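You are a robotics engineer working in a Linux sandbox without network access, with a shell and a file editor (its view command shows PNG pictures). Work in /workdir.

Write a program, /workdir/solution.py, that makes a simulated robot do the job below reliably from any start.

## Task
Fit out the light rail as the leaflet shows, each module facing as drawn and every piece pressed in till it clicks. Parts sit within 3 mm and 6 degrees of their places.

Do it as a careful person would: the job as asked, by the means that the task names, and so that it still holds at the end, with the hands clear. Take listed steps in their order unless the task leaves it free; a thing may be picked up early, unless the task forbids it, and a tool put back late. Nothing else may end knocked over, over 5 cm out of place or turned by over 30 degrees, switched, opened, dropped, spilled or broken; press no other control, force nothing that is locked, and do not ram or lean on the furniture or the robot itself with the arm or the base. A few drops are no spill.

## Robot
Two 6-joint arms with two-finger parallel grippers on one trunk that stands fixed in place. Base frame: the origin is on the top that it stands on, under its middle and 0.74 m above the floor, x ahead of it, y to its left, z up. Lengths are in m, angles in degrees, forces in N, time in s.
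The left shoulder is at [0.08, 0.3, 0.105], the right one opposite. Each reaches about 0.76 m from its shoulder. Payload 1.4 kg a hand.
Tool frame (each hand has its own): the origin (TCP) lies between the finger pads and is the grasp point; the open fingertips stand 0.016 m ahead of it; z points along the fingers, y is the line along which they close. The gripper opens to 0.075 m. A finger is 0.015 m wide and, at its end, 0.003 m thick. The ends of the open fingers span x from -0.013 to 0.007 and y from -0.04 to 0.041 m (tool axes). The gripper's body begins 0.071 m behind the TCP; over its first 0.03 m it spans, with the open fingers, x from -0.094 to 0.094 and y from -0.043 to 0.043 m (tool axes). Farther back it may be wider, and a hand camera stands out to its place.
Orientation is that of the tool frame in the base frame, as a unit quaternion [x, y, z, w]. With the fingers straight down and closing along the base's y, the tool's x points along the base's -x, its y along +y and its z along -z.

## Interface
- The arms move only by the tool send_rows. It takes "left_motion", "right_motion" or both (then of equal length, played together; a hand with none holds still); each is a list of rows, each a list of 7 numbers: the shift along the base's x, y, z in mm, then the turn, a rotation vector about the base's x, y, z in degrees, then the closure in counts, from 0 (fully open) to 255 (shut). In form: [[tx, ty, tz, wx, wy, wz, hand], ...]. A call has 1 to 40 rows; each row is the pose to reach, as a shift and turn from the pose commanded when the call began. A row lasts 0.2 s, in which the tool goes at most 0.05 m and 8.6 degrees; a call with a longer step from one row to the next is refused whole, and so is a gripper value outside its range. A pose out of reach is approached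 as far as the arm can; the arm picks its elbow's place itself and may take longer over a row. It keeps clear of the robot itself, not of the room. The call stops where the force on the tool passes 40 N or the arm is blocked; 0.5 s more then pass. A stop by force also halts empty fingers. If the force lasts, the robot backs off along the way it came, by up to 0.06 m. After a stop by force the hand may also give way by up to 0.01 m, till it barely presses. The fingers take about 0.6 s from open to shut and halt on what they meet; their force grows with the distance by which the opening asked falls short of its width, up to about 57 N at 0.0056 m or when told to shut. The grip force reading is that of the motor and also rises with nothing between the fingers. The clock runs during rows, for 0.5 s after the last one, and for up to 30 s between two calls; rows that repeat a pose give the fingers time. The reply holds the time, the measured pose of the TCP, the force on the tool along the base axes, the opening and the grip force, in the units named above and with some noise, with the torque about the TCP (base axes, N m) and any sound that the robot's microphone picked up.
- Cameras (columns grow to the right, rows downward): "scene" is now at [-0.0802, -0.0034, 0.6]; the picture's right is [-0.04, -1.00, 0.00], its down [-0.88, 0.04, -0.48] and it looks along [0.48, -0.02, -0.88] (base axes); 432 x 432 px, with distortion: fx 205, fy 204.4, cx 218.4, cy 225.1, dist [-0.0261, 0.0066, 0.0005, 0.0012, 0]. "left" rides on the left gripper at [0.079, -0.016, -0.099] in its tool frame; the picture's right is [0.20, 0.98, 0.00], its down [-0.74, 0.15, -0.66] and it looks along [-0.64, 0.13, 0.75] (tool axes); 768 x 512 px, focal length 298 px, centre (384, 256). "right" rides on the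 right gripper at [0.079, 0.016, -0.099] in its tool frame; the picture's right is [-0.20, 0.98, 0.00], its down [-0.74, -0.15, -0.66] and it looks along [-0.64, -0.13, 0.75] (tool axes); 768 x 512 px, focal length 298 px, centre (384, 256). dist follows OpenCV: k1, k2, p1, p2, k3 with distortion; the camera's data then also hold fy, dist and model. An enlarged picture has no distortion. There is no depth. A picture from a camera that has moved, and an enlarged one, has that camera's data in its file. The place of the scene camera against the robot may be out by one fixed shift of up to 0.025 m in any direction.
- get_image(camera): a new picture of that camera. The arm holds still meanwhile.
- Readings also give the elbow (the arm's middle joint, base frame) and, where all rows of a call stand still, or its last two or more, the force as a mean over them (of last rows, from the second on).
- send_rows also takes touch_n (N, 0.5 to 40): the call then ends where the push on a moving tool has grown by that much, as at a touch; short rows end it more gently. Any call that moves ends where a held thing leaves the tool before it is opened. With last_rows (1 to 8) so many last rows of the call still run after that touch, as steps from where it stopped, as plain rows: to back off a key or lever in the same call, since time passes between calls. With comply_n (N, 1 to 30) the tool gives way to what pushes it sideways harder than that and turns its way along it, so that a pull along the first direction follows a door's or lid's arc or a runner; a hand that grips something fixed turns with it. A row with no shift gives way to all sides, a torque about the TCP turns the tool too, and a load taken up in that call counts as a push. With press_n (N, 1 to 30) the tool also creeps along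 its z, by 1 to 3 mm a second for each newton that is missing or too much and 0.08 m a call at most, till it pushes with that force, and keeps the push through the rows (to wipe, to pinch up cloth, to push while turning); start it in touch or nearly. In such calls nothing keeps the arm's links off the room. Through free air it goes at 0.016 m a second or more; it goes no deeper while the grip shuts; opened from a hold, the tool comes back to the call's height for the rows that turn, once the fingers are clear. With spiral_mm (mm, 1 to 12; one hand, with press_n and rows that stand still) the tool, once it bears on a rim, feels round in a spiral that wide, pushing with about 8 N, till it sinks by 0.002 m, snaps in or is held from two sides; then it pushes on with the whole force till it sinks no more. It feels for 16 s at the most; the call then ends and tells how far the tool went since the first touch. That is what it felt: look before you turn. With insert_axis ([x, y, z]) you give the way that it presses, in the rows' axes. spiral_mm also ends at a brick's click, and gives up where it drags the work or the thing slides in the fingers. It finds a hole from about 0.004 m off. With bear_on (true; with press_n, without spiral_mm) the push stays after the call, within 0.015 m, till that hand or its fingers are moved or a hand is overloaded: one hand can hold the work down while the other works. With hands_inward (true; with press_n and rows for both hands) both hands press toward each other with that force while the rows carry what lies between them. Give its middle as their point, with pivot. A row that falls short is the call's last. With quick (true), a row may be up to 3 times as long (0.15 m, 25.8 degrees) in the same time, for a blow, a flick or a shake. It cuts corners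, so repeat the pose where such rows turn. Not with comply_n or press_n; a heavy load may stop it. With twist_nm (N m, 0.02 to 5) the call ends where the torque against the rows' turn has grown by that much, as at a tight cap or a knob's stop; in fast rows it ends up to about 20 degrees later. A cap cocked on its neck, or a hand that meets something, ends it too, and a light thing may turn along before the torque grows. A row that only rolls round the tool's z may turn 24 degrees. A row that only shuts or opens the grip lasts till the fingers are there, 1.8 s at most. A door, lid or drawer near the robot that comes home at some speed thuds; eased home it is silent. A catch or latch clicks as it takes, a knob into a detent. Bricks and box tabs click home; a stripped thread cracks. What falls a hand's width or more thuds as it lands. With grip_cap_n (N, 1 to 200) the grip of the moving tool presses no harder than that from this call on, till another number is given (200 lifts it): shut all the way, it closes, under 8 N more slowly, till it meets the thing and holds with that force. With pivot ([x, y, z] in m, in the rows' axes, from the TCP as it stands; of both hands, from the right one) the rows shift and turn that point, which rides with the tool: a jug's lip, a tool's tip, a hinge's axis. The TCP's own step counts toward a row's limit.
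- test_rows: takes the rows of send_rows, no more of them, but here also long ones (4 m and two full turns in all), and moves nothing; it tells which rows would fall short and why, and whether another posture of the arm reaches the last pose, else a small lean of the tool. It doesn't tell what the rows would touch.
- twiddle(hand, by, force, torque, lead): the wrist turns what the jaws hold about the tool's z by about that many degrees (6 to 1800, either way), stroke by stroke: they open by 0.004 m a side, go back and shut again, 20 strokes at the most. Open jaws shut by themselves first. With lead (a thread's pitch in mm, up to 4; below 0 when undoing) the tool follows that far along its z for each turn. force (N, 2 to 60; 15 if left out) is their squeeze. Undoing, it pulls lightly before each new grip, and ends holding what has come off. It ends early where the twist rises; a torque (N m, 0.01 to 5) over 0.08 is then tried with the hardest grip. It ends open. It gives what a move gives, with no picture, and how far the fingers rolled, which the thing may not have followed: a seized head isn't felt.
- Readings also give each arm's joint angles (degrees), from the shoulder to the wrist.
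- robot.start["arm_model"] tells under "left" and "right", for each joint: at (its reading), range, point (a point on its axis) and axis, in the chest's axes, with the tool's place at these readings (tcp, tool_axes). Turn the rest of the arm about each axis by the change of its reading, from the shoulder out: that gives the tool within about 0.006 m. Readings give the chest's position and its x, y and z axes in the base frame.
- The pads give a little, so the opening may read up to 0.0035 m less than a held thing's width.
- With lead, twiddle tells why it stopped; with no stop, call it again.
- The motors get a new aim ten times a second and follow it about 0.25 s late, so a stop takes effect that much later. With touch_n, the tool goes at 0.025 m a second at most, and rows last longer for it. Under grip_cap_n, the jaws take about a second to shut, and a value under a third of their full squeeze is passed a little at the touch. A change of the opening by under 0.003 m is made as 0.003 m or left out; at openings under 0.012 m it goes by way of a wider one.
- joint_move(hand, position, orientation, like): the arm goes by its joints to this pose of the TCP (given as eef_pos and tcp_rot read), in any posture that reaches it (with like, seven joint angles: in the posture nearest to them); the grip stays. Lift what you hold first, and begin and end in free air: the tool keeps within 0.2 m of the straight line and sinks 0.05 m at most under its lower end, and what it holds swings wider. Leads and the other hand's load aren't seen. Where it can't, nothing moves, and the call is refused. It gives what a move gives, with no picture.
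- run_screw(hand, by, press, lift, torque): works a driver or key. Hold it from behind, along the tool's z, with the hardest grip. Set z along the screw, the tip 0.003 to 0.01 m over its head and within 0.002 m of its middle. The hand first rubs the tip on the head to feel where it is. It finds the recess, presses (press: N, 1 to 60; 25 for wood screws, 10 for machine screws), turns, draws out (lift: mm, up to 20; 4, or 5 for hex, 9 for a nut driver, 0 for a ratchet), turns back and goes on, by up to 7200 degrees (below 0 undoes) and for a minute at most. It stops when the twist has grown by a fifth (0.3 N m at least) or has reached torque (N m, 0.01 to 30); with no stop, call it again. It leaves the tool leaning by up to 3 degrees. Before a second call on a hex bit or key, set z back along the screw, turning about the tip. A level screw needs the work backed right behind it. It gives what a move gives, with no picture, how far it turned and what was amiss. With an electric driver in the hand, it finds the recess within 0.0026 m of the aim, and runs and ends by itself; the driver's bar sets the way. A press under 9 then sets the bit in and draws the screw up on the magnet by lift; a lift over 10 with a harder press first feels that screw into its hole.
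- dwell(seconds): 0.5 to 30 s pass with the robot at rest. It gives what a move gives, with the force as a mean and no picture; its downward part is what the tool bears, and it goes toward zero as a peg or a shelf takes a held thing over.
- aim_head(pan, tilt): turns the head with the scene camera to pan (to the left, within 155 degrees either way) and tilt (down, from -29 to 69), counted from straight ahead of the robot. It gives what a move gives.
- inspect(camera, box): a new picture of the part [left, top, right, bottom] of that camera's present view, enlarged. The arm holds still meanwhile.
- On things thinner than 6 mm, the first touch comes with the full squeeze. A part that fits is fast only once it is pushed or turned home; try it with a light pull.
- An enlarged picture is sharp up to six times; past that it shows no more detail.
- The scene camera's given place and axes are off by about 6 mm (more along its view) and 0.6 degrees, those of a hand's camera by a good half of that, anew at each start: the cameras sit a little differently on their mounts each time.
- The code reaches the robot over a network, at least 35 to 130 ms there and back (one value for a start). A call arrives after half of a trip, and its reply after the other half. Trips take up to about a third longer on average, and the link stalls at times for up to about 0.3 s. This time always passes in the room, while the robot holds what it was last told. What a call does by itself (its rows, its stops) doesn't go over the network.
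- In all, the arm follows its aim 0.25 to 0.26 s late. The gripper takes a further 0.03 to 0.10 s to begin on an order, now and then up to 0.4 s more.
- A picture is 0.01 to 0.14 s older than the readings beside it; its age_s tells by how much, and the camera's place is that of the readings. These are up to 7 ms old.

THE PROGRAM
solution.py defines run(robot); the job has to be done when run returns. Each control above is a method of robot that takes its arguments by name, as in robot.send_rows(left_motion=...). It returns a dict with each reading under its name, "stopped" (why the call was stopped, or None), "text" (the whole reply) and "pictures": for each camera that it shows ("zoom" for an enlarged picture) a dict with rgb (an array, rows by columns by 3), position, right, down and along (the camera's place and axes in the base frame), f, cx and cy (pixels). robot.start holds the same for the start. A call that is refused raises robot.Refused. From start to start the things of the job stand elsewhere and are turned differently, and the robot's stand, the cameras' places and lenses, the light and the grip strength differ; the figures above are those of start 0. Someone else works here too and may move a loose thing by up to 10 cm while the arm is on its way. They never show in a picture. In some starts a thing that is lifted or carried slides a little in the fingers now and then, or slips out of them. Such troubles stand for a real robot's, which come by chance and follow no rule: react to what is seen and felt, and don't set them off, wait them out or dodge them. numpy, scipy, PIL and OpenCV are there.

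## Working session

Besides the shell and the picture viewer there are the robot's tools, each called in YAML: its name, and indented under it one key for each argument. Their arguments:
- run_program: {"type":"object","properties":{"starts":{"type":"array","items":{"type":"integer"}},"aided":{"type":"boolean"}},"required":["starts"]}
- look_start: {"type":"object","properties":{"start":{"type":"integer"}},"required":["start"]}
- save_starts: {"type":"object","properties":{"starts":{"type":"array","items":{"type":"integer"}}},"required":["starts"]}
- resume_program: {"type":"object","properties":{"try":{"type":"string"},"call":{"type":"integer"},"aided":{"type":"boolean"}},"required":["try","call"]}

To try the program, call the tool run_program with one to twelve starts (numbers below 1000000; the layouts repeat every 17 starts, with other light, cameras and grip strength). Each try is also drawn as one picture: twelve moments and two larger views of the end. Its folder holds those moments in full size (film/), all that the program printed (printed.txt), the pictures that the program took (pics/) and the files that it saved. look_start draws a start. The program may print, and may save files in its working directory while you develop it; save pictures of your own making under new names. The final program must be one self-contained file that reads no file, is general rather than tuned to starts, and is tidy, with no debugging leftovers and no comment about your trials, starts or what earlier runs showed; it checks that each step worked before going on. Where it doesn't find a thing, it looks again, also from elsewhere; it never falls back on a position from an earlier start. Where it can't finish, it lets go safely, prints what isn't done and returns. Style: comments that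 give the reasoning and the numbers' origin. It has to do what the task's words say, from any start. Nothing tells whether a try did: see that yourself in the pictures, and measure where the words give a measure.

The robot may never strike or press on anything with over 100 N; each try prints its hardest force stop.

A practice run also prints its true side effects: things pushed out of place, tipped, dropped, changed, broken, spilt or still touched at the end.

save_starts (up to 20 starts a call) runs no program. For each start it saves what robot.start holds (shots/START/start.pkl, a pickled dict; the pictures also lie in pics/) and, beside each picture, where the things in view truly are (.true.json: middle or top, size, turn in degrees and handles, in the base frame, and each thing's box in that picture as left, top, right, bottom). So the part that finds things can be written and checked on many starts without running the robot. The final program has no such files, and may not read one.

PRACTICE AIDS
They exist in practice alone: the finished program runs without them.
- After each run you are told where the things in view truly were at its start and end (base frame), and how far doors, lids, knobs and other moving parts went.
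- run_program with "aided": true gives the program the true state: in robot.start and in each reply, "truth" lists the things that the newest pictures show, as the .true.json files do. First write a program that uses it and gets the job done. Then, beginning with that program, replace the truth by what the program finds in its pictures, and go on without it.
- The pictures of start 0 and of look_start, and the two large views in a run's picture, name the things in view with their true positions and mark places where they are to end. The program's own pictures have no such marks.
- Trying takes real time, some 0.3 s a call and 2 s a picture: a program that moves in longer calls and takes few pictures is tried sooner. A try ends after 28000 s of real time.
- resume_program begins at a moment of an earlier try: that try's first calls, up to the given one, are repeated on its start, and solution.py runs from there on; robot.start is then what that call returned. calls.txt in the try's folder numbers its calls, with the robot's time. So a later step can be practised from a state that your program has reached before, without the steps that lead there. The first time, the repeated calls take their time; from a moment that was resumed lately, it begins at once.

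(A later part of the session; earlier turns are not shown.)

```bash
cd /workdir; cat src/e_arm.py src/f_head.py src/g_find.py src/h_room.py
```

```text
# ------------------------------------------------------------------ driving an arm
# A joint is a spring with friction: it stays behind its command by a dead band, and beyond that
# presses in proportion to the distance. Both figures are measured from commands and readings.

PLAY = np.array([0.25, 0.65, 0.52, 0.40, 0.30, 0.40])      # degrees, half the dead band
STIFFNESS = np.array([80, 80, 80, 10, 10, 10])             # N m per radian
BACKLASH = np.array([0.08, 0.03, 0.03, 0.05, 0.08, 0.06])  # degrees, from one look to the next
PARKED = np.array([50.0, -8, 68, 80, 0, 0])                # the hand is then above the leaflet's top


def lead(way):
    """How far commands have to be ahead for the joints to move this way."""
    return PLAY * np.clip(way / 0.03, -1, 1)


class Setback(Exception):
    """A step didn't go as planned."""


class Link:
    """The robot's controls, and the newest of its readings."""

    def __init__(self, robot):
        self.robot, self.readings, self.clicked = robot, dict(robot.start), False

    def call(self, control, **arguments):
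        try:
            reply = getattr(self.robot, control)(**arguments)
        except self.robot.Refused as refusal:
            raise Setback(f"{control} was refused: {refusal}") from None
        self.readings.update(reply)
        self.clicked |= "snap" in reply["text"] or "click" in reply["text"]
        trace(1 if "heard" in reply["text"] else 9, [l for l in reply["text"].split("\n") if "heard" in l])
        return reply


class Arm:
    """Poses and joint angles here are the true ones as far as they are known. The robot's own
    readings and commands differ from them by the errors of the joints and of the foot."""

    def __init__(self, link, estimate, side):
        self.link, self.estimate, self.side = link, estimate, side
        self.lens = link.readings["pictures"][side]
        self.mount = inv(self.read_pose) @ Picture(self.lens).T
        # The wrist's readings are the worst. A turn of the foot is the same as an error of the
        # swing. The figures for the camera's mount are the stated ones.
        self.joint_errors = estimate.add([0.8, 1.0, 1.2, 2.5, 2.5, 3.0])
        self.foot_errors = estimate.add(spread([5, 5, 2], [0.5, 0.5, 0.01]))
        self.mount_errors = estimate.add(spread([2, 2, 3.5], 0.3))
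        self.errors = np.r_[self.joint_errors, self.foot_errors]
        self.aim, self.asked = self.read_pose, FULL_OPENING      # as last commanded
        self.last_looked, self.parked = self.q, PARKED * [SIDE[side], 1, 1, 1, 1, 1]

    def reading(self, name):
        return self.link.readings[f"{self.side}_{name}"]

    @property
    def read_pose(self):
        return pose(Rotation.from_quat(self.reading("tcp_rot")).as_matrix(), self.reading("eef_pos"))

    @property
    def opening(self):
        return self.reading("gripper_width")

    def angles(self, given):
        """The joint angles for a tool pose as the robot gives or takes it."""
        return inverse(FEET[self.side], given, 0) + self.estimate.x[self.joint_errors]

    def given(self, q):
        """The reverse of that, within the robot's limits."""
        return forward(FEET[self.side], np.clip(q - self.estimate.x[self.joint_errors], LOWEST, HIGHEST))

    def solve(self, T):
        """The joint angles that bring the tool to these poses, or as near as the elbow allows."""
        return inverse(self.foot, T, LOWEST[2] + 1 + self.estimate.x[self.joint_errors[2]])

    def slack(self, q):
        """Degrees left to the nearest joint limit."""
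        q = q - self.estimate.x[self.joint_errors]
        return np.nan_to_num(np.minimum(q - LOWEST, HIGHEST - q).min(-1), nan=-99)

    @property
    def q(self):
        return self.angles(self.read_pose)

    @property
    def sent(self):
        return self.angles(self.aim)

    @property
    def foot(self):
        return FEET[self.side] @ nudge(self.estimate.x[self.foot_errors])

    @property
    def tool(self):
        return forward(self.foot, self.q)

    def model(self):
        """The tool's pose at the present reading, as a function of the filter's unknowns."""
        read = inverse(FEET[self.side], self.read_pose, 0)
        return lambda x: forward(FEET[self.side] @ nudge(x[self.foot_errors]), read + x[self.joint_errors])

    def balls(self, q, opening):
        frames = arm_frames(self.foot, q)
        shapes = [*LINK_BALLS, np.vstack(hand_balls(self.side, opening)), FOOT_BALLS]
        return np.vstack([placed(T, some) for T, some in zip([*frames[:3], frames[-1], self.foot], shapes)])

    def look(self, box=None):
        if box is None:
            data = self.link.call("get_image", camera=self.side)["pictures"][self.side]
        else:
            data = self.link.call("inspect", camera=self.side, box=box)["pictures"]["zoom"]
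        # The joints' errors change: by the gears' backlash with any move, and by about 0.2 degrees
        # with the posture over a long one.
        travel = abs(self.q - self.last_looked).max()
        self.estimate.loosen(self.joint_errors, BACKLASH + 0.2 * np.sqrt(min(travel / 40, 1)))
        self.last_looked, tool = self.q, self.model()
        picture = Picture(data)
        picture.camera, picture.index = self, np.r_[self.errors, self.mount_errors]
        picture.model = lambda x: tool(x) @ self.mount @ nudge(x[self.mount_errors])
        picture.T = picture.model(self.estimate.x)
        picture.hide_hand(self.tool, self.opening)
        return picture

    def sight_fingers(self):
        """Learns from the fingers in its picture how the camera sits. Tells whether they showed."""
        picture = Picture(self.link.call("get_image", camera=self.side)["pictures"][self.side])
        picture.T, fingers, cover = self.mount, Fingers(self.opening), variance(3, 0.3)
        fit = Fit([picture], fingers, search(picture, fingers, np.eye(4), cover, [], on_bench=False), cover, [])
        trace(1, "fingers", round(fit.share, 2), gap(np.eye(4), fit.T))
        return fit.share > 0.8 and self.estimate.update(
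            lambda x: inv(self.mount @ nudge(x[self.mount_errors])), self.mount_errors,
            inv(self.mount) @ fit.T, fit.cover + variance(0.4, 0.1))

    def look_at(self, point, radius):
        """An enlarged picture round a point, from where the hand is."""
        seen = apply(inv(self.tool @ self.mount), point)
        size = np.array(self.lens["rgb"].shape[1::-1])
        half = size * np.clip(self.lens["f"] * radius / seen[2] / size[1], 1 / 12, 1 / 2)
        middle = np.clip(size / 2 + self.lens["f"] * seen[:2] / seen[2], half, size - half)
        return self.look(np.r_[middle - half, middle + half].round().astype(int).tolist())

    def send(self, path):
        """Commands these joint angles, one row each, or more where a row couldn't go so far."""
        path = np.vstack([self.sent, path])
        moves = gap(self.given(path[:-1]), self.given(path[1:]))
        counts = 1 + np.maximum(norm(moves[:, :3]) / 0.045, np.degrees(norm(moves[:, 3:])) / 7.5).astype(int)
        poses = self.given(np.vstack([np.linspace(a, b, n + 1)[1:] for a, b, n in zip(path, path[1:], counts)]))
        closure = round(255 * (1 - self.asked / FULL_OPENING))
        while len(poses):
            turns = Rotation.from_matrix(poses[:40, :3, :3] @ self.aim[:3, :3].T).as_rotvec(degrees=True)
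            n = np.argmax(np.r_[norm(turns) > 130, True])       # rotation vectors wrap at 180
            rows = [[*map(float, 1000 * (T[:3, 3] - self.aim[:3, 3])), *map(float, w), closure]
                    for T, w in zip(poses[:n], turns)]
            reply = self.link.call("send_rows", **{self.side + "_motion": rows})
            self.aim, poses = poses[n - 1], poses[n:]
            if reply["stopped"] or "out of reach" in reply["text"]:
                self.link.call("dwell", seconds=0.5)       # it comes to rest about where it is commanded
                self.aim = self.read_pose
                raise Setback(f"the {self.side} arm stopped: {reply['stopped'] or 'out of reach'}")

    def learn(self, q):
        """Commands are relative, so a miss in free air (from sag, or from a stop that has shifted
        the command) is made up for by taking the last command to lie that way, too. Friction
        causes misses as well, so only a part is taken, of 5 mm and 0.8 degrees at the most."""
        miss = gap(forward(self.foot, q), self.tool)
        trace(2, "learn", miss, list((self.q - q).round(2)))
        excess = max(1, norm(miss[:3]) / 0.005, np.degrees(norm(miss[3:])) / 0.8)
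        self.aim = self.aim @ nudge(0.6 * miss / excess)

    def travel(self, corners, mm=32, degrees=6):
        """Goes on straight lines in joint space through the corners, by so much a row."""
        fine = np.vstack([np.linspace(a, b, 40) for a, b in zip([self.q, *corners], corners)])
        T = forward(self.foot, fine)
        moves = gap(T[:-1], T[1:])
        cost = np.max([norm(moves[:, :3]) * 1000 / mm, np.degrees(norm(moves[:, 3:])) / degrees,
                       abs(np.diff(fine, axis=0)).max(1) / (1.5 * degrees)], 0)
        way = np.r_[0, np.cumsum(cost + 1e-9)]
        # Half steps at both ends keep a held part from being jerked.
        marks = np.cumsum(np.r_[0.5, np.ones(int(way[-1])), 0.5])
        path = np.array([np.interp(marks * way[-1] / marks[-1], way, joint) for joint in fine.T]).T
        self.send([*path, path[-1] + 0.7 * lead(path[-1] - path[-2])])
        miss = gap(forward(self.foot, path[-1]), self.tool)
        if norm(miss[:3]) > 0.015:          # more than friction explains, so the command has shifted
            trace(1, "RESYNC", miss)
            self.aim = self.aim @ nudge(miss)

    def glide(self, T, mm=10, learn=True):
        """Goes straight to a tool pose, after taking up the joints' play."""
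        move = gap(self.tool, T)
        n = 2 + int(max(norm(move[:3]) * 1000 / mm, np.degrees(norm(move[3:])) / 4))
        path = self.solve(self.tool @ nudge(np.linspace(0 * move, move, n)))
        self.send([*path, path[-1]] + lead(path[-1] - path[0]))
        if learn:
            self.learn(path[-1])

    def withdraw(self, T):
        self.glide(T, mm=14, learn=False)

    def descent(self, T):
        """The ways that the joints turn as the tool goes down from this pose."""
        q, lower = self.solve(np.array([T, shift(z=-0.01) @ T]))
        return np.where(lower - q > -0.01, 1.0, -1.0)

    def poise(self, T):
        """Comes to a tool pose close by with each joint's play taken up as for going down from it."""
        q, way = self.solve(T), self.descent(T)
        back, ahead = q + lead(-way) - 0.25 * way, q + lead(way)
        self.send([back, back, q, ahead, ahead])
        self.learn(q)

    def sink(self, T):
        """Goes on from there, down to a tool pose. Only the three pitch joints turn for that. The
        others' commands go back to the middle of their play, or they would creep on sideways."""
        pitching = np.array([0, 1, 1, 1, 0, 0])
        start = self.sent - lead(self.descent(self.tool)) * (1 - pitching)
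        self.send(np.linspace(start, start + (self.solve(T) - self.q) * pitching, 8))

    def push(self, point, force):
        """Pushes straight down with a point, given in the tool's frame, by so much more than now.
        Each joint is given its own share; under a lower pose the soft wrist would walk sideways."""
        heights = apply(forward(self.foot, [self.q, *(self.q + 0.01 * np.eye(6))]), [point])[:, 0, 2]
        torques = force * (heights[0] - heights[1:]) / np.radians(0.01)
        # Under load the links give, by about 0.01 degrees a newton, which the readings don't show.
        self.estimate.loosen(self.joint_errors, 0.02 * force)
        self.send(self.sent + np.outer([0.25, 0.5, 0.75, 1], np.degrees(torques / STIFFNESS)))

    def relax(self):
        """Brings the command back to where the arm is, so that it presses on nothing."""
        self.send(np.linspace(self.sent, self.q, 3 + int(abs(self.q - self.sent).max() / 2))[1:])

    def grip(self, width):
        """Sets the opening; zero is the full squeeze."""
        if width != self.asked:
            self.asked = width
            self.send([self.sent] * 2)
# ------------------------------------------------------------------ the head

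PAN_AXIS = np.array([-0.16, 0, 0.6])


class Head:
    def __init__(self, link, estimate):
        self.link, self.estimate = link, estimate
        self.lens = link.readings["pictures"]["scene"]
        # The stated errors: one shift of up to 25 mm, and the camera's seat on the head.
        self.shift_errors = estimate.add([0.012] * 3)
        self.mount_errors = estimate.add(spread([3, 3, 5], 0.4))

    def look(self, pan, elevation, half_angle):
        """An enlarged picture, centred so many degrees below the horizon."""
        tilt = min(elevation, 69)
        if norm(np.subtract(self.link.readings["head pan, tilt"], (pan, tilt))) > 0.5:
            self.link.call("aim_head", pan=float(pan), tilt=float(tilt))
        f, size = self.lens["f"], len(self.lens["rgb"])
        half = min(f * np.tan(np.radians(half_angle)), size / 2 - 12)
        row = min(self.lens["cy"] + f * np.tan(np.radians(elevation - tilt)), size - half)
        box = np.array([self.lens["cx"], row] * 2) + half * np.array([-1, -1, 1, 1])
        reply = self.link.call("inspect", camera="scene", box=box.astype(int).tolist())
        picture = Picture(reply["pictures"]["zoom"])
        given = picture.T
        picture.camera, picture.index = self, np.r_[self.shift_errors, self.mount_errors]
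        picture.model = lambda x: shift(*x[self.shift_errors]) @ given @ nudge(x[self.mount_errors])
        picture.T = picture.model(self.estimate.x)
        return picture

    def look_at(self, point, radius):
        way = point - PAN_AXIS
        out = norm(way[:2]) - 0.082          # the camera sits so far ahead of the pan axis
        return self.look(np.clip(heading(way), -150, 150), np.degrees(np.arctan2(-way[2], out)),
                         max(np.degrees(np.arctan2(radius, np.hypot(out, way[2]))), 9))

    def sweep(self):
        """Pictures that cover the bench as far as the arms reach."""
        return [self.look(*tile, 27) for tile in ((-75, 53), (-25, 53), (0, 88), (25, 53), (75, 53))]
# ------------------------------------------------------------------ finding things anywhere

CELL = 0.005
GRID = np.stack(np.broadcast_arrays(np.arange(-0.35, 0.95, CELL)[:, None],
                                    np.arange(-0.95, 0.95, CELL), 0.0), -1)
REACH = np.min([norm(GRID - foot[:3, 3]) for foot in FEET.values()], 0)     # from the nearer arm's foot


def from_above(pictures, colour, height):
    """A colour's map, laid on a level plane; not a number where no picture shows that plane."""
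    maps = np.array([picture.read(colour, GRID + height * Z) for picture in pictures])
    seen = np.isfinite(maps).sum(0)
    return (np.nansum(maps, 0) / np.where(seen, seen, np.nan)).astype(np.float32)


def on_grid(grid_map, P):
    return sample(grid_map, (P[..., 1::-1] - GRID[0, 0, 1::-1]) / CELL)


def smoothed(grid_map, size):
    return cv2.blur(np.nan_to_num(grid_map), (round(size / CELL),) * 2)


def bench_map(pictures):
    """1 on the bench top, which is convex. The thin blue legs of other benches are left out."""
    blue = (smoothed(from_above(pictures, "bench", 0), 0.06) > 0.85).astype(np.uint8)
    _, labels, stats, _ = cv2.connectedComponentsWithStats(cv2.dilate(blue, np.ones((33, 33))))
    top = cv2.dilate(blue * (labels == 1 + np.argmax(stats[1:, cv2.CC_STAT_AREA])), np.ones((9, 9)))
    return cv2.fillConvexPoly(np.zeros(blue.shape, np.float32), cv2.convexHull(cv2.findNonZero(top)), 1)


def guess_leaflet(pictures):
    """The pose at which the board and its foot cover the most paper and the least bench and floor."""
    draw = np.random.default_rng(0)
    views = []
    for picture in pictures:
        uv = draw.uniform(1, len(picture.rgb) - 2, (2500, 2))
        rays = np.c_[(uv - picture.centre) / picture.f, np.ones(len(uv))] @ picture.T[:3, :3].T
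        r, g, b = sample(picture.rgb, uv).T
        views.append((picture.eye, rays, sample(picture.map("bench"), uv), b / (r + 5),
                      (np.minimum(r, g) > 80) & (g > 0.8 * r)))
    # The floor is a yellower white than the paper, and there is more of it.
    floor = np.nanmedian(np.concatenate([tint[bright & (bench < 0.1)] for _, _, bench, tint, bright in views]))
    worths = [np.nan_to_num(bright * (1 - bench) * (2 * ramp(tint / floor, 1.08, 1.2) - 1) - bench)
              for _, _, bench, tint, bright in views]
    sheets = (Leaflet.board @ pose(turn(0, 90)), norm(Leaflet.up) / 2), (np.eye(4), -BOARD_FOOT[1])

    def score(poses, _=None, step=1):
        total = 0
        for (eye, rays, *_), worth in zip(views, worths):
            k = np.flatnonzero(abs(worth) > 0.3)[::step]
            hit = False
            for sheet, half in sheets:
                T = inv(poses @ sheet).astype(np.float32)
                start, way = apply(T, eye[None].astype(np.float32)), T[:, :3, :3] @ rays[k].T.astype(np.float32)
                far = -start[..., 2] / (way[:, 2] + 1e-9)
                hit = hit | ((far > 0) & (abs(start[..., 0] + far * way[:, 0]) < BOARD_HALF)
                             & (abs(start[..., 1] + far * way[:, 1]) < half))
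            total += step * (hit @ worth[k])
        return total

    spots = GRID[::9, ::9].reshape(-1, 3)
    spots = spots[on_grid(smoothed(from_above(pictures, "bench", 0), 0.5), spots) > 0.05]
    tried = []
    for yaw in range(0, 360, 15):
        poses = flat(spots[:, 0], spots[:, 1], yaw)
        scores = score(poses, step=6)
        tried.append((scores.max(), poses[np.argmax(scores)]))
    tried.sort(key=lambda entry: -entry[0])
    found = np.array([evolve(lambda poses, _: score(poses, step=2) / 4, T, variance([25, 25, 6], [0.01, 0.01, 7]), variance(60, 25))
                      for _, T in tried[:8]])
    scores = score(found)
    trace(2, "leaflet", floor, [(round(s), round(heading(T[:3, 0]))) for s, T in zip(scores, found)])
    return found[np.argmax(scores)] if scores.max() > 40 else None


def guess_rail(pictures, rail, blockers):
    """First a strip of copper and white with bench on both sides, then the pattern along it."""
    copper, white, bench = (from_above(pictures, c, FLOOR) for c in ("copper", "white", "bench"))
    copper, white = smoothed(copper, 0.02), smoothed(white, 0.02)
    strip = np.sqrt(np.minimum(copper, 0.25) * white) * ramp(smoothed(bench, 0.12), 0.1, 0.3)
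    seeds = GRID.reshape(-1, 3)[np.argsort(-strip.ravel())[:240:4]]
    poses = flat(seeds[:, :1], seeds[:, 1:2], np.arange(0, 180, 2)).reshape(-1, 1, 4, 4)
    poses = (poses @ pose(t=np.outer(np.arange(-0.18, 0.19, 0.03), X))).reshape(-1, 4, 4)
    middle = apply(poses, line(-0.19 * X, 0.19 * X, 16))
    score = np.nansum(on_grid(strip, middle) - 0.3 * on_grid(bench, middle), 1)
    T = poses[np.argmax(score)]
    views = [(picture, visible_edges(rail, T, picture, blockers)) for picture in pictures]
    views = [view for view in views if likeness(*view, T[None])[1][0] > 20]

    def match(poses, progress):
        blur = round(1.2 * (1 - progress))
        return sum(likeness(*view, poses, blur)[0] for view in views)

    # The camera's unknown height shows as a shift of the rail along the line of sight.
    ray = T[:3, 3] - pictures[0].eye
    found = [evolve(match, T @ shift(x) @ pose(t=T[:3, :3].T @ ray / ray[2] * z),
                    variance([15, 4, 2], [0.2, 0.2, 1.2]), variance(3, 1))
             for x in (-0.04, 0, 0.04) for z in (-0.02, 0, 0.02)] if views else []
    if not found:
        return None
    found = np.array(found)
    trace(2, "rail", score.max(), match(found, 1))
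    return found[np.argmax(match(found, 1))]


def blobs(pictures, part, known):
    """Middles of patches of the part's colour and size that have bench all around them, the
    likeliest first, each with the picture that shows it. Known things count neither way."""
    ring = (abs(norm(np.mgrid[-13:14, -13:14].T) * CELL - 0.056) < 0.008).astype(np.float32)
    found = []
    for picture in pictures:
        covered = np.zeros_like(picture.hidden)
        for T, half in known:
            picture.fill_box(covered, T, half + 0.003)
        uv = picture.pixels(GRID + 0.015 * Z)
        colour, bench = (sample(np.where(covered, np.nan, picture.map(c)), uv) for c in (part.colour, "bench"))
        around, seen = (cv2.filter2D(np.nan_to_num(m), -1, ring / ring.sum()) for m in (bench, 1 + 0 * bench))
        score = smoothed(colour, 0.025 if part.is_cap else 0.045) * ramp(around / (seen + 0.08), 0.45, 0.85)
        peaks = (score == cv2.dilate(score, np.ones((7, 7)))) & (score > 0.1) & (REACH < 0.8)
        found += [(value, point + 0.015 * Z, picture) for value, point in zip(score[peaks], GRID[peaks])]
    kept = []
    for value, point, picture in sorted(found, key=lambda entry: -entry[0]):
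        if all(norm(point - other) > 0.03 for other, *_ in kept):
            kept.append((point, picture, value))
    return kept


def match_part(picture, part, faces, middle, blockers, radius=0.012):
    """The best of the poses in which the part can lie near there, and how well it matches (0 to 1)."""
    steps = np.linspace(-radius, radius, 7)
    offsets = pose(t=np.stack(np.broadcast_arrays(steps[:, None], steps, 0), -1).reshape(-1, 3))
    blur = round(0.0015 * picture.f / norm(middle - picture.eye))
    tried = []
    for face in faces:
        for yaw in range(0, 180 if part.is_cap else 360, 15):
            T = part.resting(face, *middle[:2], yaw)
            edges = visible_edges(part, T, picture, blockers)
            total, count = likeness(picture, edges, offsets @ T, blur)
            tried.append(((total / (count + 15)).max(), (offsets @ T)[np.argmax(total / (count + 15))], face))
    results = []
    for _ in range(4 + len(faces)):
        _, T, face = max(tried, key=lambda entry: entry[0])
        tried = [entry for entry in tried if norm(gap(entry[1], T)[3:]) > np.radians(35)] or tried
        cover = variance(abs(face.T @ [3, 3, 1]), abs(face.T @ [0.3, 0.3, 8]))
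        fit = Fit([picture], part, search(picture, part, T, cover, blockers), cover, blockers)
        total, count = likeness(picture, visible_edges(part, fit.T, picture, blockers), fit.T[None])
        quality = fit.share * total[0] / (count[0] + 15)
        if face is not part.faces()[0]:         # then the face that is up is a plain one
            up = face.T @ Z * part.half + np.mgrid[-2:3, -2:3, :1].reshape(3, -1).T @ face * part.half / 3
            quality *= 0.9 * (1 - np.nanmean(np.r_[0, 1 - picture.read(part.colour, apply(fit.T, up))]))
        results.append((quality, part.laid_flat(fit.T)))
    trace(2, "match", part.name, [(round(float(v), 2), round(heading(T[:3, 1]))) for v, T in results])
    return max(results, key=lambda result: result[0])
# ------------------------------------------------------------------ keeping clear

def box_distance(P, T, half):
    beyond = abs(apply(inv(T), P)) - half
    return norm(np.maximum(beyond, 0)) + np.minimum(beyond.max(-1), 0)


def ball_distance(some, others):
    P, Q = some[..., :3], np.swapaxes(others[..., :3], -1, -2)
    squares = (P ** 2).sum(-1)[..., None] - 2 * P @ Q + (Q ** 2).sum(-2)[..., None, :]
    return (np.sqrt(abs(squares)) - others[..., None, :, 3]).min(-1, initial=1)


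def padded_hand(side, opening):
    """With a margin: 1.5 mm for the fingers, 4 mm for the bulk, whose place is less well known."""
    fingers, bulk = hand_balls(side, opening)
    return np.vstack([bulk + [0, 0, 0, 0.004], fingers + [0, 0, 0, 0.0015]])


class Room:
    """All that one arm has to keep clear of while the other is parked, but for some things."""

    def __init__(self, world, arm, *but):
        self.arm, self.foot, self.bench = arm, arm.foot, world.bench
        self.boxes = world.boxes(*but) + [(each.foot, FOOT_PLATE) for each in world.arms]
        other = world.other(arm)
        self.balls = np.vstack([TRUNK_BALLS + [0, 0, 0, 0.005],
                                other.balls(other.parked, FULL_OPENING) + [0, 0, 0, 0.015]])

    def clearance(self, q, opening, load=None, bench=True):
        """Metres to spare in each posture of a stack. A load is given as balls in the tool's frame."""
        frames, hand = arm_frames(self.foot, q), padded_hand(self.arm.side, opening)
        hand = placed(frames[-1], hand if load is None else np.vstack([hand, load]))
        links = [placed(T, some + [0, 0, 0, 0.002]) for T, some in zip(frames, LINK_BALLS)]
        body = np.concatenate([hand, *links], 1)
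        points = body[..., :3].reshape(-1, 3)
        near = points[:, 2] + (0 if bench else 1)
        for T, half in self.boxes:
            k = norm(points - T[:3, 3]) < norm(half) + 0.09
            near[k] = np.minimum(near[k], box_distance(points[k], T, half))
        others = self.balls[(abs(self.balls[:, :3] - np.clip(self.balls[:, :3], points.min(0), points.max(0)))
                             < 0.12).all(1)]
        near = np.minimum(near.reshape(body.shape[:2]), ball_distance(body, others))
        foot = np.broadcast_to(placed(self.foot, FOOT_BALLS), (len(q), 3, 4))
        own = np.minimum(ball_distance(hand, np.concatenate([links[0][:, ::2], foot], 1)),
                         box_distance(hand[..., :3], self.foot, FOOT_GUARD)) - hand[..., 3]
        return np.minimum((near - body[..., 3]).min(1), own.min(1))

    def route(self, start, goal, opening, load=None):
        """Corners of a way in joint space, or None. Either end may first draw up toward the parked
        posture. The way should be short and keep 30 mm clear, since a moving arm cuts corners;
        a load should stay over the bench."""
        def drawn_up(q):
            return [q + share * [0, 1, 1, 1, 1, 0] * (PARKED - q) for share in np.array([0, 0.15, 0.3, 0.6, 1])[:, None]]

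        def leg(a, b):
            q = np.linspace(a, b, 2 + int(abs(b - a).max() / 2.5))
            spare = self.clearance(q, opening, load)
            risk = 10 * ramp(spare, 0.03, 0) ** 2
            if load is not None:
                risk += 10 * (1 - np.nan_to_num(on_grid(self.bench, forward(self.foot, q)[:, :3, 3])))
            return abs(b - a).max() * (1 + risk.mean()) if spare.min() > least else np.inf

        least = min(0.004, self.clearance(np.array([start, goal]), opening, load).min() - 0.002)
        firsts, lasts = drawn_up(start), drawn_up(goal)
        draw = np.random.default_rng(0)
        for _ in range(6):
            firsts = [(cost, q) for q in firsts if (cost := leg(start, q)) < np.inf][:8]
            lasts = [(cost, q) for q in lasts if (cost := leg(q, goal)) < np.inf][:8]
            ways = [(a + b + leg(p, q), [p, q, goal]) for a, p in firsts for b, q in lasts]
            cost, corners = min(ways, key=lambda way: way[0], default=(np.inf, None))
            if cost < np.inf:
                return corners
            # Round the trunk or the leaflet, other corners are needed.
            firsts, lasts = (np.clip(drawn_up(q)[1] + [25, 15, 15, 20, 15, 25] * draw.normal(size=(30, 6)),
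                                     LOWEST + 5, HIGHEST - 5) for q in (start, goal))
        return None
```

```bash
cd /workdir; cat src/i_plan.py src/k_world.py
```

```text
# ------------------------------------------------------------------ choosing grasps
# The wrist rolls only 118 degrees each way, the hand can tilt only so far before it meets the
# bench, and each arm reaches only part of it. So a part may have to be put down and taken anew:
# to turn it, to stand it up, to fetch it nearer or to pass it to the other arm.

PAD = 0.008           # the middle of the pads, ahead of the TCP
INSET = 0.004         # how far inside a part's edge that middle goes: the tips then clear the rail
SPARE = 0.016         # opening beyond a part's width
SEAT_SPARE = 0.008    # the same for letting go in the rail, beside which others may lie
HOVER = 0.05


class Grasps:
    """All the ways to take a part: the tool's poses in its frame, and the widths held. If the part
    is in a hand, that grasp comes last."""

    def __init__(self, part):
        poses = []
        for k in range(3 if part.is_cap else 2):          # never across a module's button
            u, v, across = np.eye(3)[[k - 2, k - 1, k]]
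            for out in (a * u + b * v for a in (-1, 0, 1) for b in (-1, 0, 1) if a or b):
                for tilt in range(-50, 51, 5):
                    z = turn(k, tilt) @ unit(-out)
                    poses += [pose(np.c_[np.cross(y, z), y, z], out * (part.half - INSET) - PAD * z)
                              for y in (across, -across)]
        if isinstance(part.spot, Hold):
            poses.append(inv(part.spot.in_tool()))
        self.poses = np.array(poses)
        across, pads = abs(self.poses[:, :3, 1]).round(), apply(self.poses, [PAD * Z])[:, 0]
        self.widths = 2 * across @ part.half
        self.openings = np.minimum(self.widths + SPARE, FULL_OPENING)
        # A corner is a poorer hold than the middle of an edge, and can't be pressed straight in.
        corner = (abs(pads) > part.half / 2).sum(1) > 1
        self.costs = 0.4 * corner + 0.2 * (1 - across[:, 1])
        self.seats = (across[:, 1] == 1) & ~corner & (pads[:, 2] > 0) & (-self.poses[:, 2, 2] > np.cos(np.radians(38)))


def hover(T, straight_up=False):
    """The pose from which a tool pose is approached: half way between above and behind it."""
    way = Z if straight_up else unit(Z - T[..., :3, 2])
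    return pose(T[..., :3, :3], T[..., :3, 3] + HOVER * way)


def tightness(spare):
    return np.where(spare > 0, 1.5 * ramp(spare, 0.01, 0) ** 2, np.inf)


def bench_costs(T):
    """What speaks against these tool poses anywhere on the bench: tilt, and nearness to its top."""
    hand = placed(T, padded_hand("left", 0.05))
    spare = np.where(abs(T[:, 2, 1]) < 0.6, (hand[..., 2] - hand[..., 3]).min(-1), 0)
    return tightness(spare - 0.002) + np.arccos(np.clip(-T[:, 2, 2], -1, 1)) ** 2


def reach_costs(arm, T, least, straight_up=False):
    """What speaks against them for an arm: joints near their limits, and a nearly straight elbow,
    with which a millimetre of reach is degrees of the joints and their play is hard to foresee."""
    q = inverse(arm.foot, T)
    left = np.minimum(arm.slack(q), arm.slack(inverse(arm.foot, hover(T, straight_up))))
    return np.where(left > least, ramp(left, 22, 0) ** 2 + 3 * ramp(q[..., 2], 55, 21) ** 2, np.inf)


class Move:
    """One carry: an arm takes the part by a grasp and brings it to its seat or to a pose."""

    def __init__(self, planner, column, goal, seats, cost):
        a, g = divmod(column, len(planner.grasps.poses))
        self.part, self.arm = planner.part, planner.world.arms[a]
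        self.grasp, self.width = planner.grasps.poses[g], planner.grasps.widths[g]
        self.opening, self.goal, self.seats, self.cost = planner.grasps.openings[g], goal, seats, cost


class Planner:
    """Costs are tables with a row for each arm and a column for each grasp."""

    def __init__(self, world, part, *ignored):
        self.world, self.part, self.grasps = world, part, Grasps(part)
        self.rooms = [Room(world, arm, part, *ignored) for arm in world.arms]

    def checked(self, T, least, allowed=True, seated=False):
        """The costs of having the tool at the poses T, one for each grasp, with all that is near.
        Every joint has to stay so many degrees from its limits."""
        table = np.tile(np.where(allowed, bench_costs(T), np.inf), (2, 1))
        openings = self.grasps.widths + SEAT_SPARE if seated else self.grasps.openings
        for side, tool in self.part.failures:
            off = gap(tool, T)
            table[list(SIDE).index(side)] += 1.6 * (norm(off[:, :3]) < 0.03) * ramp(norm(off[:, 3:]), 0.5, 0)
        for costs, room in zip(table, self.rooms):
            k = costs < np.inf
            costs[k] += reach_costs(room.arm, T[k], least, seated)
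            for opening in set(openings):
                k = (costs < np.inf) & (openings == opening)
                if k.any():
                    low, high = T[k], hover(T[k], seated)
                    q = inverse(room.foot, np.vstack([low, low + (high - low) / 3, high]))
                    costs[k] += tightness(room.clearance(q, opening, bench=False).reshape(3, -1).min(0))
        return table

    def seat_costs(self):
        """A cap goes in either way round."""
        seat = self.world.rail.spot.T @ self.part.seat()
        self.seats = np.array([seat, seat @ pose(turn(2, 180))][:1 + self.part.is_cap])
        return np.array([self.checked(seat @ self.grasps.poses, 5, self.grasps.seats, True)
                         for seat in self.seats])

    def set_down(self, face):
        """For each grasp, the part's pose when it is let go to lie on this face, and the cost of
        its lean. Where the hand would meet the bench, the part stands on an edge and tips over
        by half the angle at most from which it would fall the other way."""
        part, G = self.part, self.grasps.poses
        poses, costs = np.tile(part.resting(face, 0, 0, 0), (len(G), 1, 1)), np.full(len(G), np.inf)
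        axis, leans = G[:, :3, 1] @ face.T, np.full(len(G), np.inf)
        tipping = np.degrees(np.arctan2(abs(np.cross(axis, Z) @ face) @ part.half, abs(face[2]) @ part.half))
        for lean in (24, -24, 16, -16, 8, -8, 0):
            R = Rotation.from_rotvec(lean * axis, degrees=True).as_matrix() @ face
            T = pose(R, np.outer(part.lowest(R), Z))
            cost = bench_costs(T @ G) + (abs(lean) / 16)
            k = (cost < costs) & (abs(axis[:, 2]) < 0.1) & (abs(lean) <= tipping / 2)
            poses[k], costs[k], leans[k] = T[k], cost[k], abs(lean) / 16
        return poses, costs, leans

    def free_spots(self):
        points = GRID[::12, ::12].reshape(-1, 3)
        points = points[on_grid(smoothed(self.world.bench, 0.14), points) > 0.95]
        reach = on_grid(REACH.astype(np.float32), points)
        points = points[(reach > 0.17) & (reach < 0.52) & (norm(points) > 0.13)]
        for T, half in self.rooms[0].boxes:
            points = points[box_distance(points + 0.02 * Z, T, half) > 0.055]
        return points

    def take_costs(self):
        spot = self.part.spot
        if isinstance(spot, Hold):
            table = np.full((2, len(self.grasps.poses)), np.inf)
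            table[self.world.arms.index(spot.arm), -1] = 0
            return table
        return self.checked(spot.T @ self.grasps.poses, 1) + self.grasps.costs

    def plan(self):
        """The first move of the cheapest way to the part's seat, or None."""
        take, seating = self.take_costs(), self.seat_costs()
        direct = (take + seating).reshape(len(seating), -1)
        if direct.min() > 3.5 and take.min() < np.inf and seating.min() < np.inf:
            move = self.by_way_of_bench(take, seating.min(0))
            if move and move.cost < direct.min():
                return move
        seat, column = np.unravel_index(np.argmin(direct), direct.shape)
        return Move(self, column, self.seats[seat], True, direct.min()) if direct.min() < np.inf else None

    def by_way_of_bench(self, take, seating):
        """Value iteration over the free spots. They are first costed by reach alone; only those on
        the best way are checked against what is near, until that way holds up."""
        part, grasps, points = self.part, self.grasps, self.free_spots()
        if not len(points):
            return None
        up = part.spot.T[2, :3]
        faces = [face for face in (UPRIGHT, *ON_END, *ON_SIDE, OVERTURNED)
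                 if face is UPRIGHT or face[2] @ up > 0.4 or (up[2] < -0.4 and face[2, 2] == 0)]
        spots = flat(points[:, :1], points[:, 1:2], np.arange(0, 360, 30)).reshape(-1, 1, 4, 4)
        stations, puts, takes = [], [], []
        for face in faces:
            leaning, costs, leans = self.set_down(face)
            stations += [(spot[0], leaning, leans) for spot in spots]
            put = np.full((len(spots), 2, len(costs)), np.inf, np.float32)
            k = np.flatnonzero(costs < np.inf)
            for a, room in enumerate(self.rooms):
                near = np.flatnonzero(norm(spots[:, 0, :3, 3] - room.foot[:3, 3]) < 0.58)
                put[near[:, None], a, k] = costs[k] + reach_costs(room.arm, spots[near] @ (leaning @ grasps.poses)[k], 7)
            puts.append(put + 2.3)
            takes.append(put + np.where(leans == 0, grasps.costs + 0.3, np.inf))
        puts, takes, verified = np.vstack(puts), np.vstack(takes), set()
        useful = ((takes < np.inf).any(0) | (take < np.inf)).ravel()
        puts, takes = (table.reshape(len(stations), -1)[:, useful] for table in (puts, takes))
        take, columns = take.ravel()[useful], np.flatnonzero(useful)
        for _ in range(150):
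            holding, lying_costs = [seating.ravel()[useful]], []
            for _ in range(4):
                lying_costs.append((takes + holding[-1]).min(1))
                holding.append((puts + lying_costs[-1][:, None]).min(0))
                if min((take + costs).min() for costs in holding[1:]) < 3 * len(holding):
                    break
            stops = 1 + np.argmin([(take + costs).min() for costs in holding[1:]])
            first = g = np.argmin(take + holding[stops])
            cost, way = take[g] + holding[stops][g], []
            if cost == np.inf:
                return None
            for n in reversed(range(stops)):
                way.append(np.argmin(puts[:, g] + lying_costs[n]))
                g = np.argmin(takes[way[-1]] + holding[n])
            if verified.issuperset(way):
                spot, leaning, _ = stations[way[0]]
                trace(2, "way", stops, len(verified), round(cost, 1))
                return Move(self, columns[first], spot @ leaning[columns[first] % len(leaning)], False, cost)
            for s in set(way) - verified:
                spot, leaning, leans = stations[s]
                put = self.checked(spot @ leaning @ grasps.poses, 7, leans < np.inf) + leans
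                puts[s] = put.ravel()[useful] + 2
                takes[s] = (put + np.where(leans == 0, grasps.costs, np.inf)).ravel()[useful]
                verified.add(s)
        return None
# ------------------------------------------------------------------ the world

class World:
    """The robot, the things, and what is known of where they are."""

    def __init__(self, robot):
        self.link, self.estimate = Link(robot), Estimate()
        self.head = Head(self.link, self.estimate)
        self.arms = [Arm(self.link, self.estimate, side) for side in SIDE]
        self.parts = [Part(*entry) for entry in BUILD]
        self.rail, self.leaflet = Rail(self.parts), Leaflet()
        self.bench = None

    def other(self, arm):
        return self.arms[arm is self.arms[0]]

    def where(self, thing):
        if thing in self.rail.fitted():
            return self.rail.spot.T @ thing.in_rail
        return thing.spot.T if thing.spot else None

    def boxes(self, *but):
        return [box for thing in (*self.parts, self.rail, self.leaflet)
                if thing not in but and self.where(thing) is not None
                for box in thing.boxes(self.where(thing))]

    def held(self, arm):
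        return next((part for part in self.parts if isinstance(part.spot, Hold) and part.spot.arm is arm), None)

    def missing(self):
        return [part for part in self.parts if self.where(part) is None]

    # -------------------------------------------------------------- moving about

    def go(self, arm, q):
        """Takes an arm to these joint angles by a clear way, with the other arm out of it."""
        if abs(q - arm.q).max() < 2:
            return
        if abs(q - arm.parked).max() > 0:
            self.park(self.other(arm))
        part = self.held(arm)
        load = part.balls(part.spot.in_tool()) if part else None
        corners = Room(self, arm, part).route(arm.q, q, arm.opening, load)
        if corners is None:
            raise Setback(f"the {arm.side} arm has no clear way")
        arm.travel(corners)

    def park(self, *arms):
        for arm in arms:
            self.go(arm, arm.parked)

    def viewpoint(self, point, distance, facing=Z, arms=None):
        """The arm and the joint angles for a good view of a point on a face that looks this way,
        from that distance or as near as can be, and the cost of the view."""
        draw, best = np.random.default_rng(0), (None, None, np.inf)
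        ways = unit(draw.normal(size=(6000, 3)) + facing + 0.7 * Z)
        ways = ways[(ways[:, 2] > 0.45) & (ways @ facing > 0.35)]
        far = distance * np.exp(draw.uniform(0, 1.2, len(ways)))
        right = unit(np.cross(ways, draw.normal(size=ways.shape)))
        # The fingers fill the lower half of the picture, so the point goes in the upper one.
        cameras = (pose(np.stack([right, np.cross(right, ways), -ways], -1), point + far[:, None] * ways)
                   @ pose(turn(0, -20)))
        hiding = [box for box in self.boxes() if box_distance(point, *box) > 0.002]
        for arm in arms or self.arms:
            q = inverse(arm.foot, cameras @ inv(arm.mount))
            costs = 2 * np.log(far / distance) - np.log(ways @ facing) + abs(q - arm.q).max(1) / 300
            costs += 0.5 * (abs(self.other(arm).q - self.other(arm).parked).max() > 2)
            k = np.flatnonzero(arm.slack(q) > 4)
            k = k[np.argsort(costs[k])[:150]]
            if len(k):
                room = Room(self, arm)
                k = k[room.clearance(q[k], arm.opening) > 0.035]
            for n in k:
                sight_line = np.c_[line(point, cameras[n, :3, 3], 30), np.zeros(30)]
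                near = point + 0.012 * CORNERS * [1, 1, 0.3] + 0.008 * facing
                if (costs[n] < best[2] and not behind(near, cameras[n, :3, 3], hiding).any() and
                        ball_distance(sight_line, np.vstack([room.balls, placed(arm.foot, FOOT_BALLS)])).min() > 0.01):
                    best = arm, q[n], costs[n]
        return best

    def view(self, *target, **options):
        """A hand's picture of a point, or None."""
        arm, q, _ = self.viewpoint(*target, **options)
        if arm:
            self.go(arm, q)
            return self.look(arm)

    # -------------------------------------------------------------- looking

    def masked(self, picture):
        """Blanks out the robot, with a margin for what is still unknown of the camera's place."""
        shift_doubt = self.estimate.cover[self.head.shift_errors, self.head.shift_errors].max() ** 0.5
        margin = 0.004 + shift_doubt * (picture.camera is self.head)
        picture.hide_balls(TRUNK_BALLS, margin)
        for arm in self.arms:
            body = arm.balls(arm.q, arm.opening)
            picture.hide_balls(body[(norm(body[:, :3] - picture.eye) > 0.21) | (picture.camera is not arm)], margin)
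            picture.fill_box(picture.hidden, arm.foot, FOOT_PLATE + [margin, margin, 0])
        if self.rail.spot:
            T, half = self.rail.boxes(self.rail.spot.T)[0]
            for x in np.linspace(-0.9, 0.9, 10) * half[0]:
                picture.fill_box(picture.rail, T @ shift(x), half * [0.1, 1, 1] + 0.002)
        return picture

    def look(self, arm):
        return self.masked(arm.look())

    def sweep(self):
        return [self.masked(picture) for picture in self.head.sweep()]

    def sight(self, picture, thing, **options):
        """A part may have shifted. The rest stands still, so a surprise there is the arm's."""
        hiding = self.boxes(thing, *self.rail.fitted() if thing is self.rail else ())
        # An edge that lies close beside a held part's outline would be taken for that.
        hiding += [(part.spot.T, part.half + 0.002) for part in map(self.held, self.arms) if part not in (None, thing)]
        if thing in self.parts:
            changes = thing.spot.shifts()
        else:
            changes = [(picture.index[:6], degrees) for degrees in ((0, 0.8) if picture.camera in self.arms else (0,))]
        return sight(self.estimate, picture, thing, hiding, changes, **options)

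    def lose(self, part):
        part.last_seen, part.spot, part.sought = part.spot.T[:3, 3], None, False

    def find_top(self, part):
        """Turns a cap's frame so that the ribs are on its top. They are on one of two opposite
        faces, and are sought till they are seen, or else are on the one that isn't seen plain."""
        flips = [np.eye(4), pose(turn(1, 180))]
        sides = [(flip, unit((part.spot.T @ flip)[:3, :3] @ (Z + 0.6 * s * X))) for flip in flips for s in (-1, 1)]
        plain = None
        for flip, facing in sorted(sides, key=lambda side: -side[1][2]):
            if facing[2] > -0.1 and flip is not plain:
                picture = self.view(apply(part.spot.T @ flip, part.half * Z), 0.14, facing)
                if picture is None:
                    continue
                self.confirm(picture, part)
                close = self.masked(picture.camera.look_at(part.spot.T[:3, 3], 0.035))
                verdict = ribbed(close, part.spot.T @ flip, self.boxes(part))
                if verdict:
                    break
                plain = plain if verdict is None else flip
        else:
            if plain is None:
                raise Setback("its ribs can't be seen")
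            flip = plain @ flips[1]
        part.spot.first, part.top_known = part.spot.first @ flip, True

    def confirm(self, picture, part):
        """Looks whether a loose part lies as expected. If not, it is sought in the same picture."""
        if not self.sight(picture, part):
            self.lose(part)
            self.find_parts([picture], fallen=True)
            raise Setback(f"the {part.name} isn't where it was")

    def confirm_way(self, picture, part):
        """From afar, a module is easily taken for one that lies the other way round."""
        if part.is_cap:
            return
        flips = [np.eye(4)] + [pose(turn(axis, 180)) for axis in range(3)]
        fits = [Fit([picture], part, part.spot.T @ flip, variance(1, 1), self.boxes(part), reaches=(2.5, 1.5))
                for flip in flips]
        evidence = [fit.count - fit.misses for fit in fits]
        trace(2, "ways", evidence)
        if max(evidence) > evidence[0] + 15:
            part.spot.first = part.spot.first @ flips[np.argmax(evidence)]
            raise Setback(f"the {part.name} lies the other way round")

    def confirm_around(self, picture, point, *but):
        """Someone may have moved a part from nearby into the hand's way. That shows as bare bench
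        where the part was."""
        for part in self.parts:
            if part not in but and isinstance(part.spot, Spot) and norm(part.spot.T[:3, 3] - point) < 0.2:
                P = apply(part.spot.T, 0.6 * part.half * CORNERS)
                bench = picture.read("bench", P)[~behind(P, picture.eye, self.boxes(part))]
                if np.nansum(bench) > 1.5:
                    self.confirm(picture, part)

    def refind(self, part):
        """Searches for a part: round where it was last, then all over the bench."""
        def views():
            near = part.last_seen
            self.park(*self.arms)
            yield [self.masked(self.head.look_at(near, 0.2))]
            picture = self.view(near * [1, 1, 0], 0.25)
            yield [picture] if picture else []
            self.park(*self.arms)
            pictures = self.sweep()
            yield pictures
            yield from self.lookouts(pictures)

        part.sought = True
        for pictures in [] if part.spot else views():
            self.find_parts(pictures, fallen=True)
            if part.spot:
                break
        if not part.spot:
            raise Setback(f"the {part.name} can't be found")

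    def lookouts(self, pictures):
        """Yields views from high up, first those that show the most of what the pictures don't.
        The hands stay above the leaflet's top, so these are safe before anything is known."""
        points = GRID[::4, ::4][(self.bench * (REACH < 0.75))[::4, ::4] > 0] + 0.015 * Z
        choices = [(arm, arm.parked + [swing * SIDE[arm.side], 0, 0, 0, 0, roll])
                   for arm in self.arms for swing in range(-140, 61, 40) for roll in (-100, 0, 100)]
        choices = [(arm, q) for arm, q in choices if Room(self, arm).clearance(q[None], FULL_OPENING) > 0.01]
        unseen, near = np.ones(len(points)), 0.004 * CORNERS[::2] / 0.2

        def shown(arm, q):
            camera = forward(arm.foot, q) @ arm.mount
            x, y, z = apply(inv(camera), points).T
            clear = (abs(x) < 1.1 * z) & (y < 0) & (y > -0.75 * z) & ~behind(points, camera[:3, 3], self.boxes())
            return (clear * unseen / np.maximum(z, 0.4) ** 2).sum()

        for _ in range(10):
            for picture in pictures:
                unseen *= np.where(np.isfinite(picture.read("bench", points[:, None] + near)).all(1)
                                   & ~behind(points, picture.eye, self.leaflet.boxes(self.leaflet.spot.T) if self.leaflet.spot else []), 0.1, 1)
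            arm, q = choices.pop(np.argmax([shown(*choice) for choice in choices]))
            self.go(arm, q)
            pictures = [self.look(arm)]
            yield pictures

    def survey(self):
        """Finds the leaflet, the rail and the parts."""
        # The arms hide other parts of the bench once they are up. They rise within their own
        # planes and draw back as they do, so they meet nothing.
        pictures = self.sweep()
        for arm in self.arms:
            arm.travel([np.r_[arm.q[0], arm.parked[1:]], arm.parked])
        pictures += self.sweep()
        self.bench = bench_map(pictures)
        for views in itertools.chain([pictures], self.lookouts(pictures)):
            if not self.leaflet.spot:
                self.find_leaflet(views)
            if not self.rail.spot:
                self.find_rail(views)
            if self.leaflet.spot and self.rail.spot:
                break
        if not self.rail.spot:
            raise Setback("the rail can't be found")
        for picture in pictures if self.leaflet.spot else []:
            self.sight(picture, self.leaflet, frame=Leaflet.board)
        self.find_parts(pictures)
        self.calibrate()
        for views in self.lookouts(pictures) if self.missing() else []:
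            self.find_parts(views)
            if not self.missing():
                break
        self.find_arrow()

    def find_leaflet(self, pictures):
        T = guess_leaflet(pictures)
        if T is not None:
            self.leaflet.spot = Spot(self.estimate, flat(*T[:2, 3], heading(T[:3, 0])), 25, 4)

    def find_rail(self, pictures):
        T = guess_rail(pictures, self.rail, self.boxes())
        if T is None:
            return
        self.rail.spot = Spot(self.estimate, flat(*T[:2, 3], heading(T[:3, 0])), 50, 3)
        shown = [likeness(picture, visible_edges(self.rail, T, picture, self.boxes(self.rail)), T[None])[1][0]
                 for picture in pictures]
        best = pictures[np.argmax(shown)]
        if not self.sight(best, self.rail, guess=T, cover=variance([4, 3, 4], [1, 0.7, 0.7])):
            self.rail.spot = None

    def calibrate(self):
        """Each hand looks at the rail from high up, which shows its joints' errors, and then at the
        leaflet if the arm's links come near that."""
        for arm in self.arms:
            high = np.array([arm.parked + [swing * SIDE[arm.side], 0, 0, 0, 0, roll]
                             for swing in range(-130, 31, 10) for roll in range(-105, 106, 15)])
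            high = high[Room(self, arm).clearance(high, FULL_OPENING) > 0.015]
            eyes = inv(forward(arm.foot, high) @ arm.mount)
            targets = [(self.rail, np.eye(4), line(-0.21 * X, 0.21 * X, 15))] * 2
            if self.leaflet.spot and norm(self.leaflet.spot.T[:3, 3] - arm.foot[:3, 3]) < 0.45:
                targets += [(self.leaflet, Leaflet.board, self.leaflet.edges(None).table()["at"])] * 2
            tried, mount_known = np.zeros(len(high)), False
            for thing, frame, points in targets:
                x, y, z = apply(eyes, apply(thing.spot.T, points)).T
                shown = ((abs(x) < 1.1 * z) & (y < -0.05 * z) & (y > -0.75 * z)) / np.maximum(z, 0.3)
                q = high[np.argmax(shown.sum(0) * (1 - tried))]
                tried = np.maximum(tried, ramp(abs(high - q).max(1), 100, 0) * 0.7)
                self.go(arm, q)
                mount_known = mount_known or arm.sight_fingers()
                good = self.sight(self.look(arm), thing, frame=frame)
                trace(2 if good else 1, "calibrate", arm.side, thing.name, q, good, list(self.estimate.x[arm.joint_errors].round(1)))

    def find_arrow(self):
        """Turns the rail's frame so that the yellow arrow is where that frame has it. The bare wall
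        mirrors the blue bench, so the label is the only warm patch on it."""
        label = np.array([(x, LABEL[0, 1], z) for x in np.linspace(*LABEL[:, 0], 9) for z in (0.005, 0.008, 0.011)])
        warmth = {}
        for distance in (0.2, 0.13, 0.3):
            for way in (0, 180):
                T = self.rail.spot.T @ pose(turn(2, way))
                picture = self.view(apply(T, LABEL.mean(0)), distance, -T[:3, 1])
                if picture and self.sight(picture, self.rail, frame=pose(t=turn(2, way) @ LABEL.mean(0))):
                    P = apply(self.rail.spot.T @ pose(turn(2, way)), label)
                    close = self.masked(picture.camera.look_at(P.mean(0), 0.04))
                    values = close.read("warm", P)[~behind(P, close.eye, self.boxes(self.rail))]
                    if np.isfinite(values).sum() > 12:
                        warmth[way] = np.nanmean(values)
                trace(1, "arrow", warmth)
                if max(warmth.values(), default=0) > 0.6:
                    break
            if max(warmth.values(), default=0) > 0.4 or (len(warmth) == 1 and min(warmth.values()) < 0.1):
                break
        if not warmth:
            raise Setback("the rail's arrow can't be seen")
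        if warmth.get(180, 0.25) > warmth.get(0, 0.25):
            self.rail.spot.first = self.rail.spot.first @ pose(turn(2, 180))

    def find_parts(self, pictures, fallen=False):
        """Looks closely at patches that may be missing parts. The white, grey and dark ones can be
        taken for each other at a glance, so they come last and the best matches are taken first."""
        for picture in pictures:
            picture.T = picture.model(self.estimate.x)
        closer = []
        for neutral in (False, True):
            parts = [part for part in self.missing() if (part.colour in ("white", "grey", "dark")) == neutral]
            matches = []
            for part in {part.colour: part for part in parts}.values():
                patches = [patch for patch in blobs(pictures, part, self.boxes()) if on_grid(self.bench, patch[0][None])[0] > 0]
                for point, picture, value in patches[:4]:
                    if value < 0.5 * patches[0][2]:
                        break
                    close = next((close for at, close in closer if norm(at - point) < 0.02), None)
                    if close is None:
                        close = self.masked(picture.camera.look_at(point, 0.07))
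                        closer.append((point, close))
                    faces = part.faces()[:None if fallen else 1]
                    matches.append((*match_part(close, part, faces, point, self.boxes()), close, part.colour))
            trace(2, "matches", [(round(m[0], 2), m[3], m[1] is not None and m[1][:2, 3].round(2).tolist()) for m in matches])
            for quality, T, close, colour in sorted(matches, key=lambda match: -match[0]):
                part = next((part for part in self.missing() if part.colour == colour), None)
                if part and quality > 0.3 and min(box_distance(T[:3, 3], *box) for box in self.boxes()) > 0.005:
                    part.spot, part.top_known = Spot(self.estimate, T), not part.is_cap
                    if not self.sight(close, part, cover=variance(3, 3)):
                        part.spot = None
```

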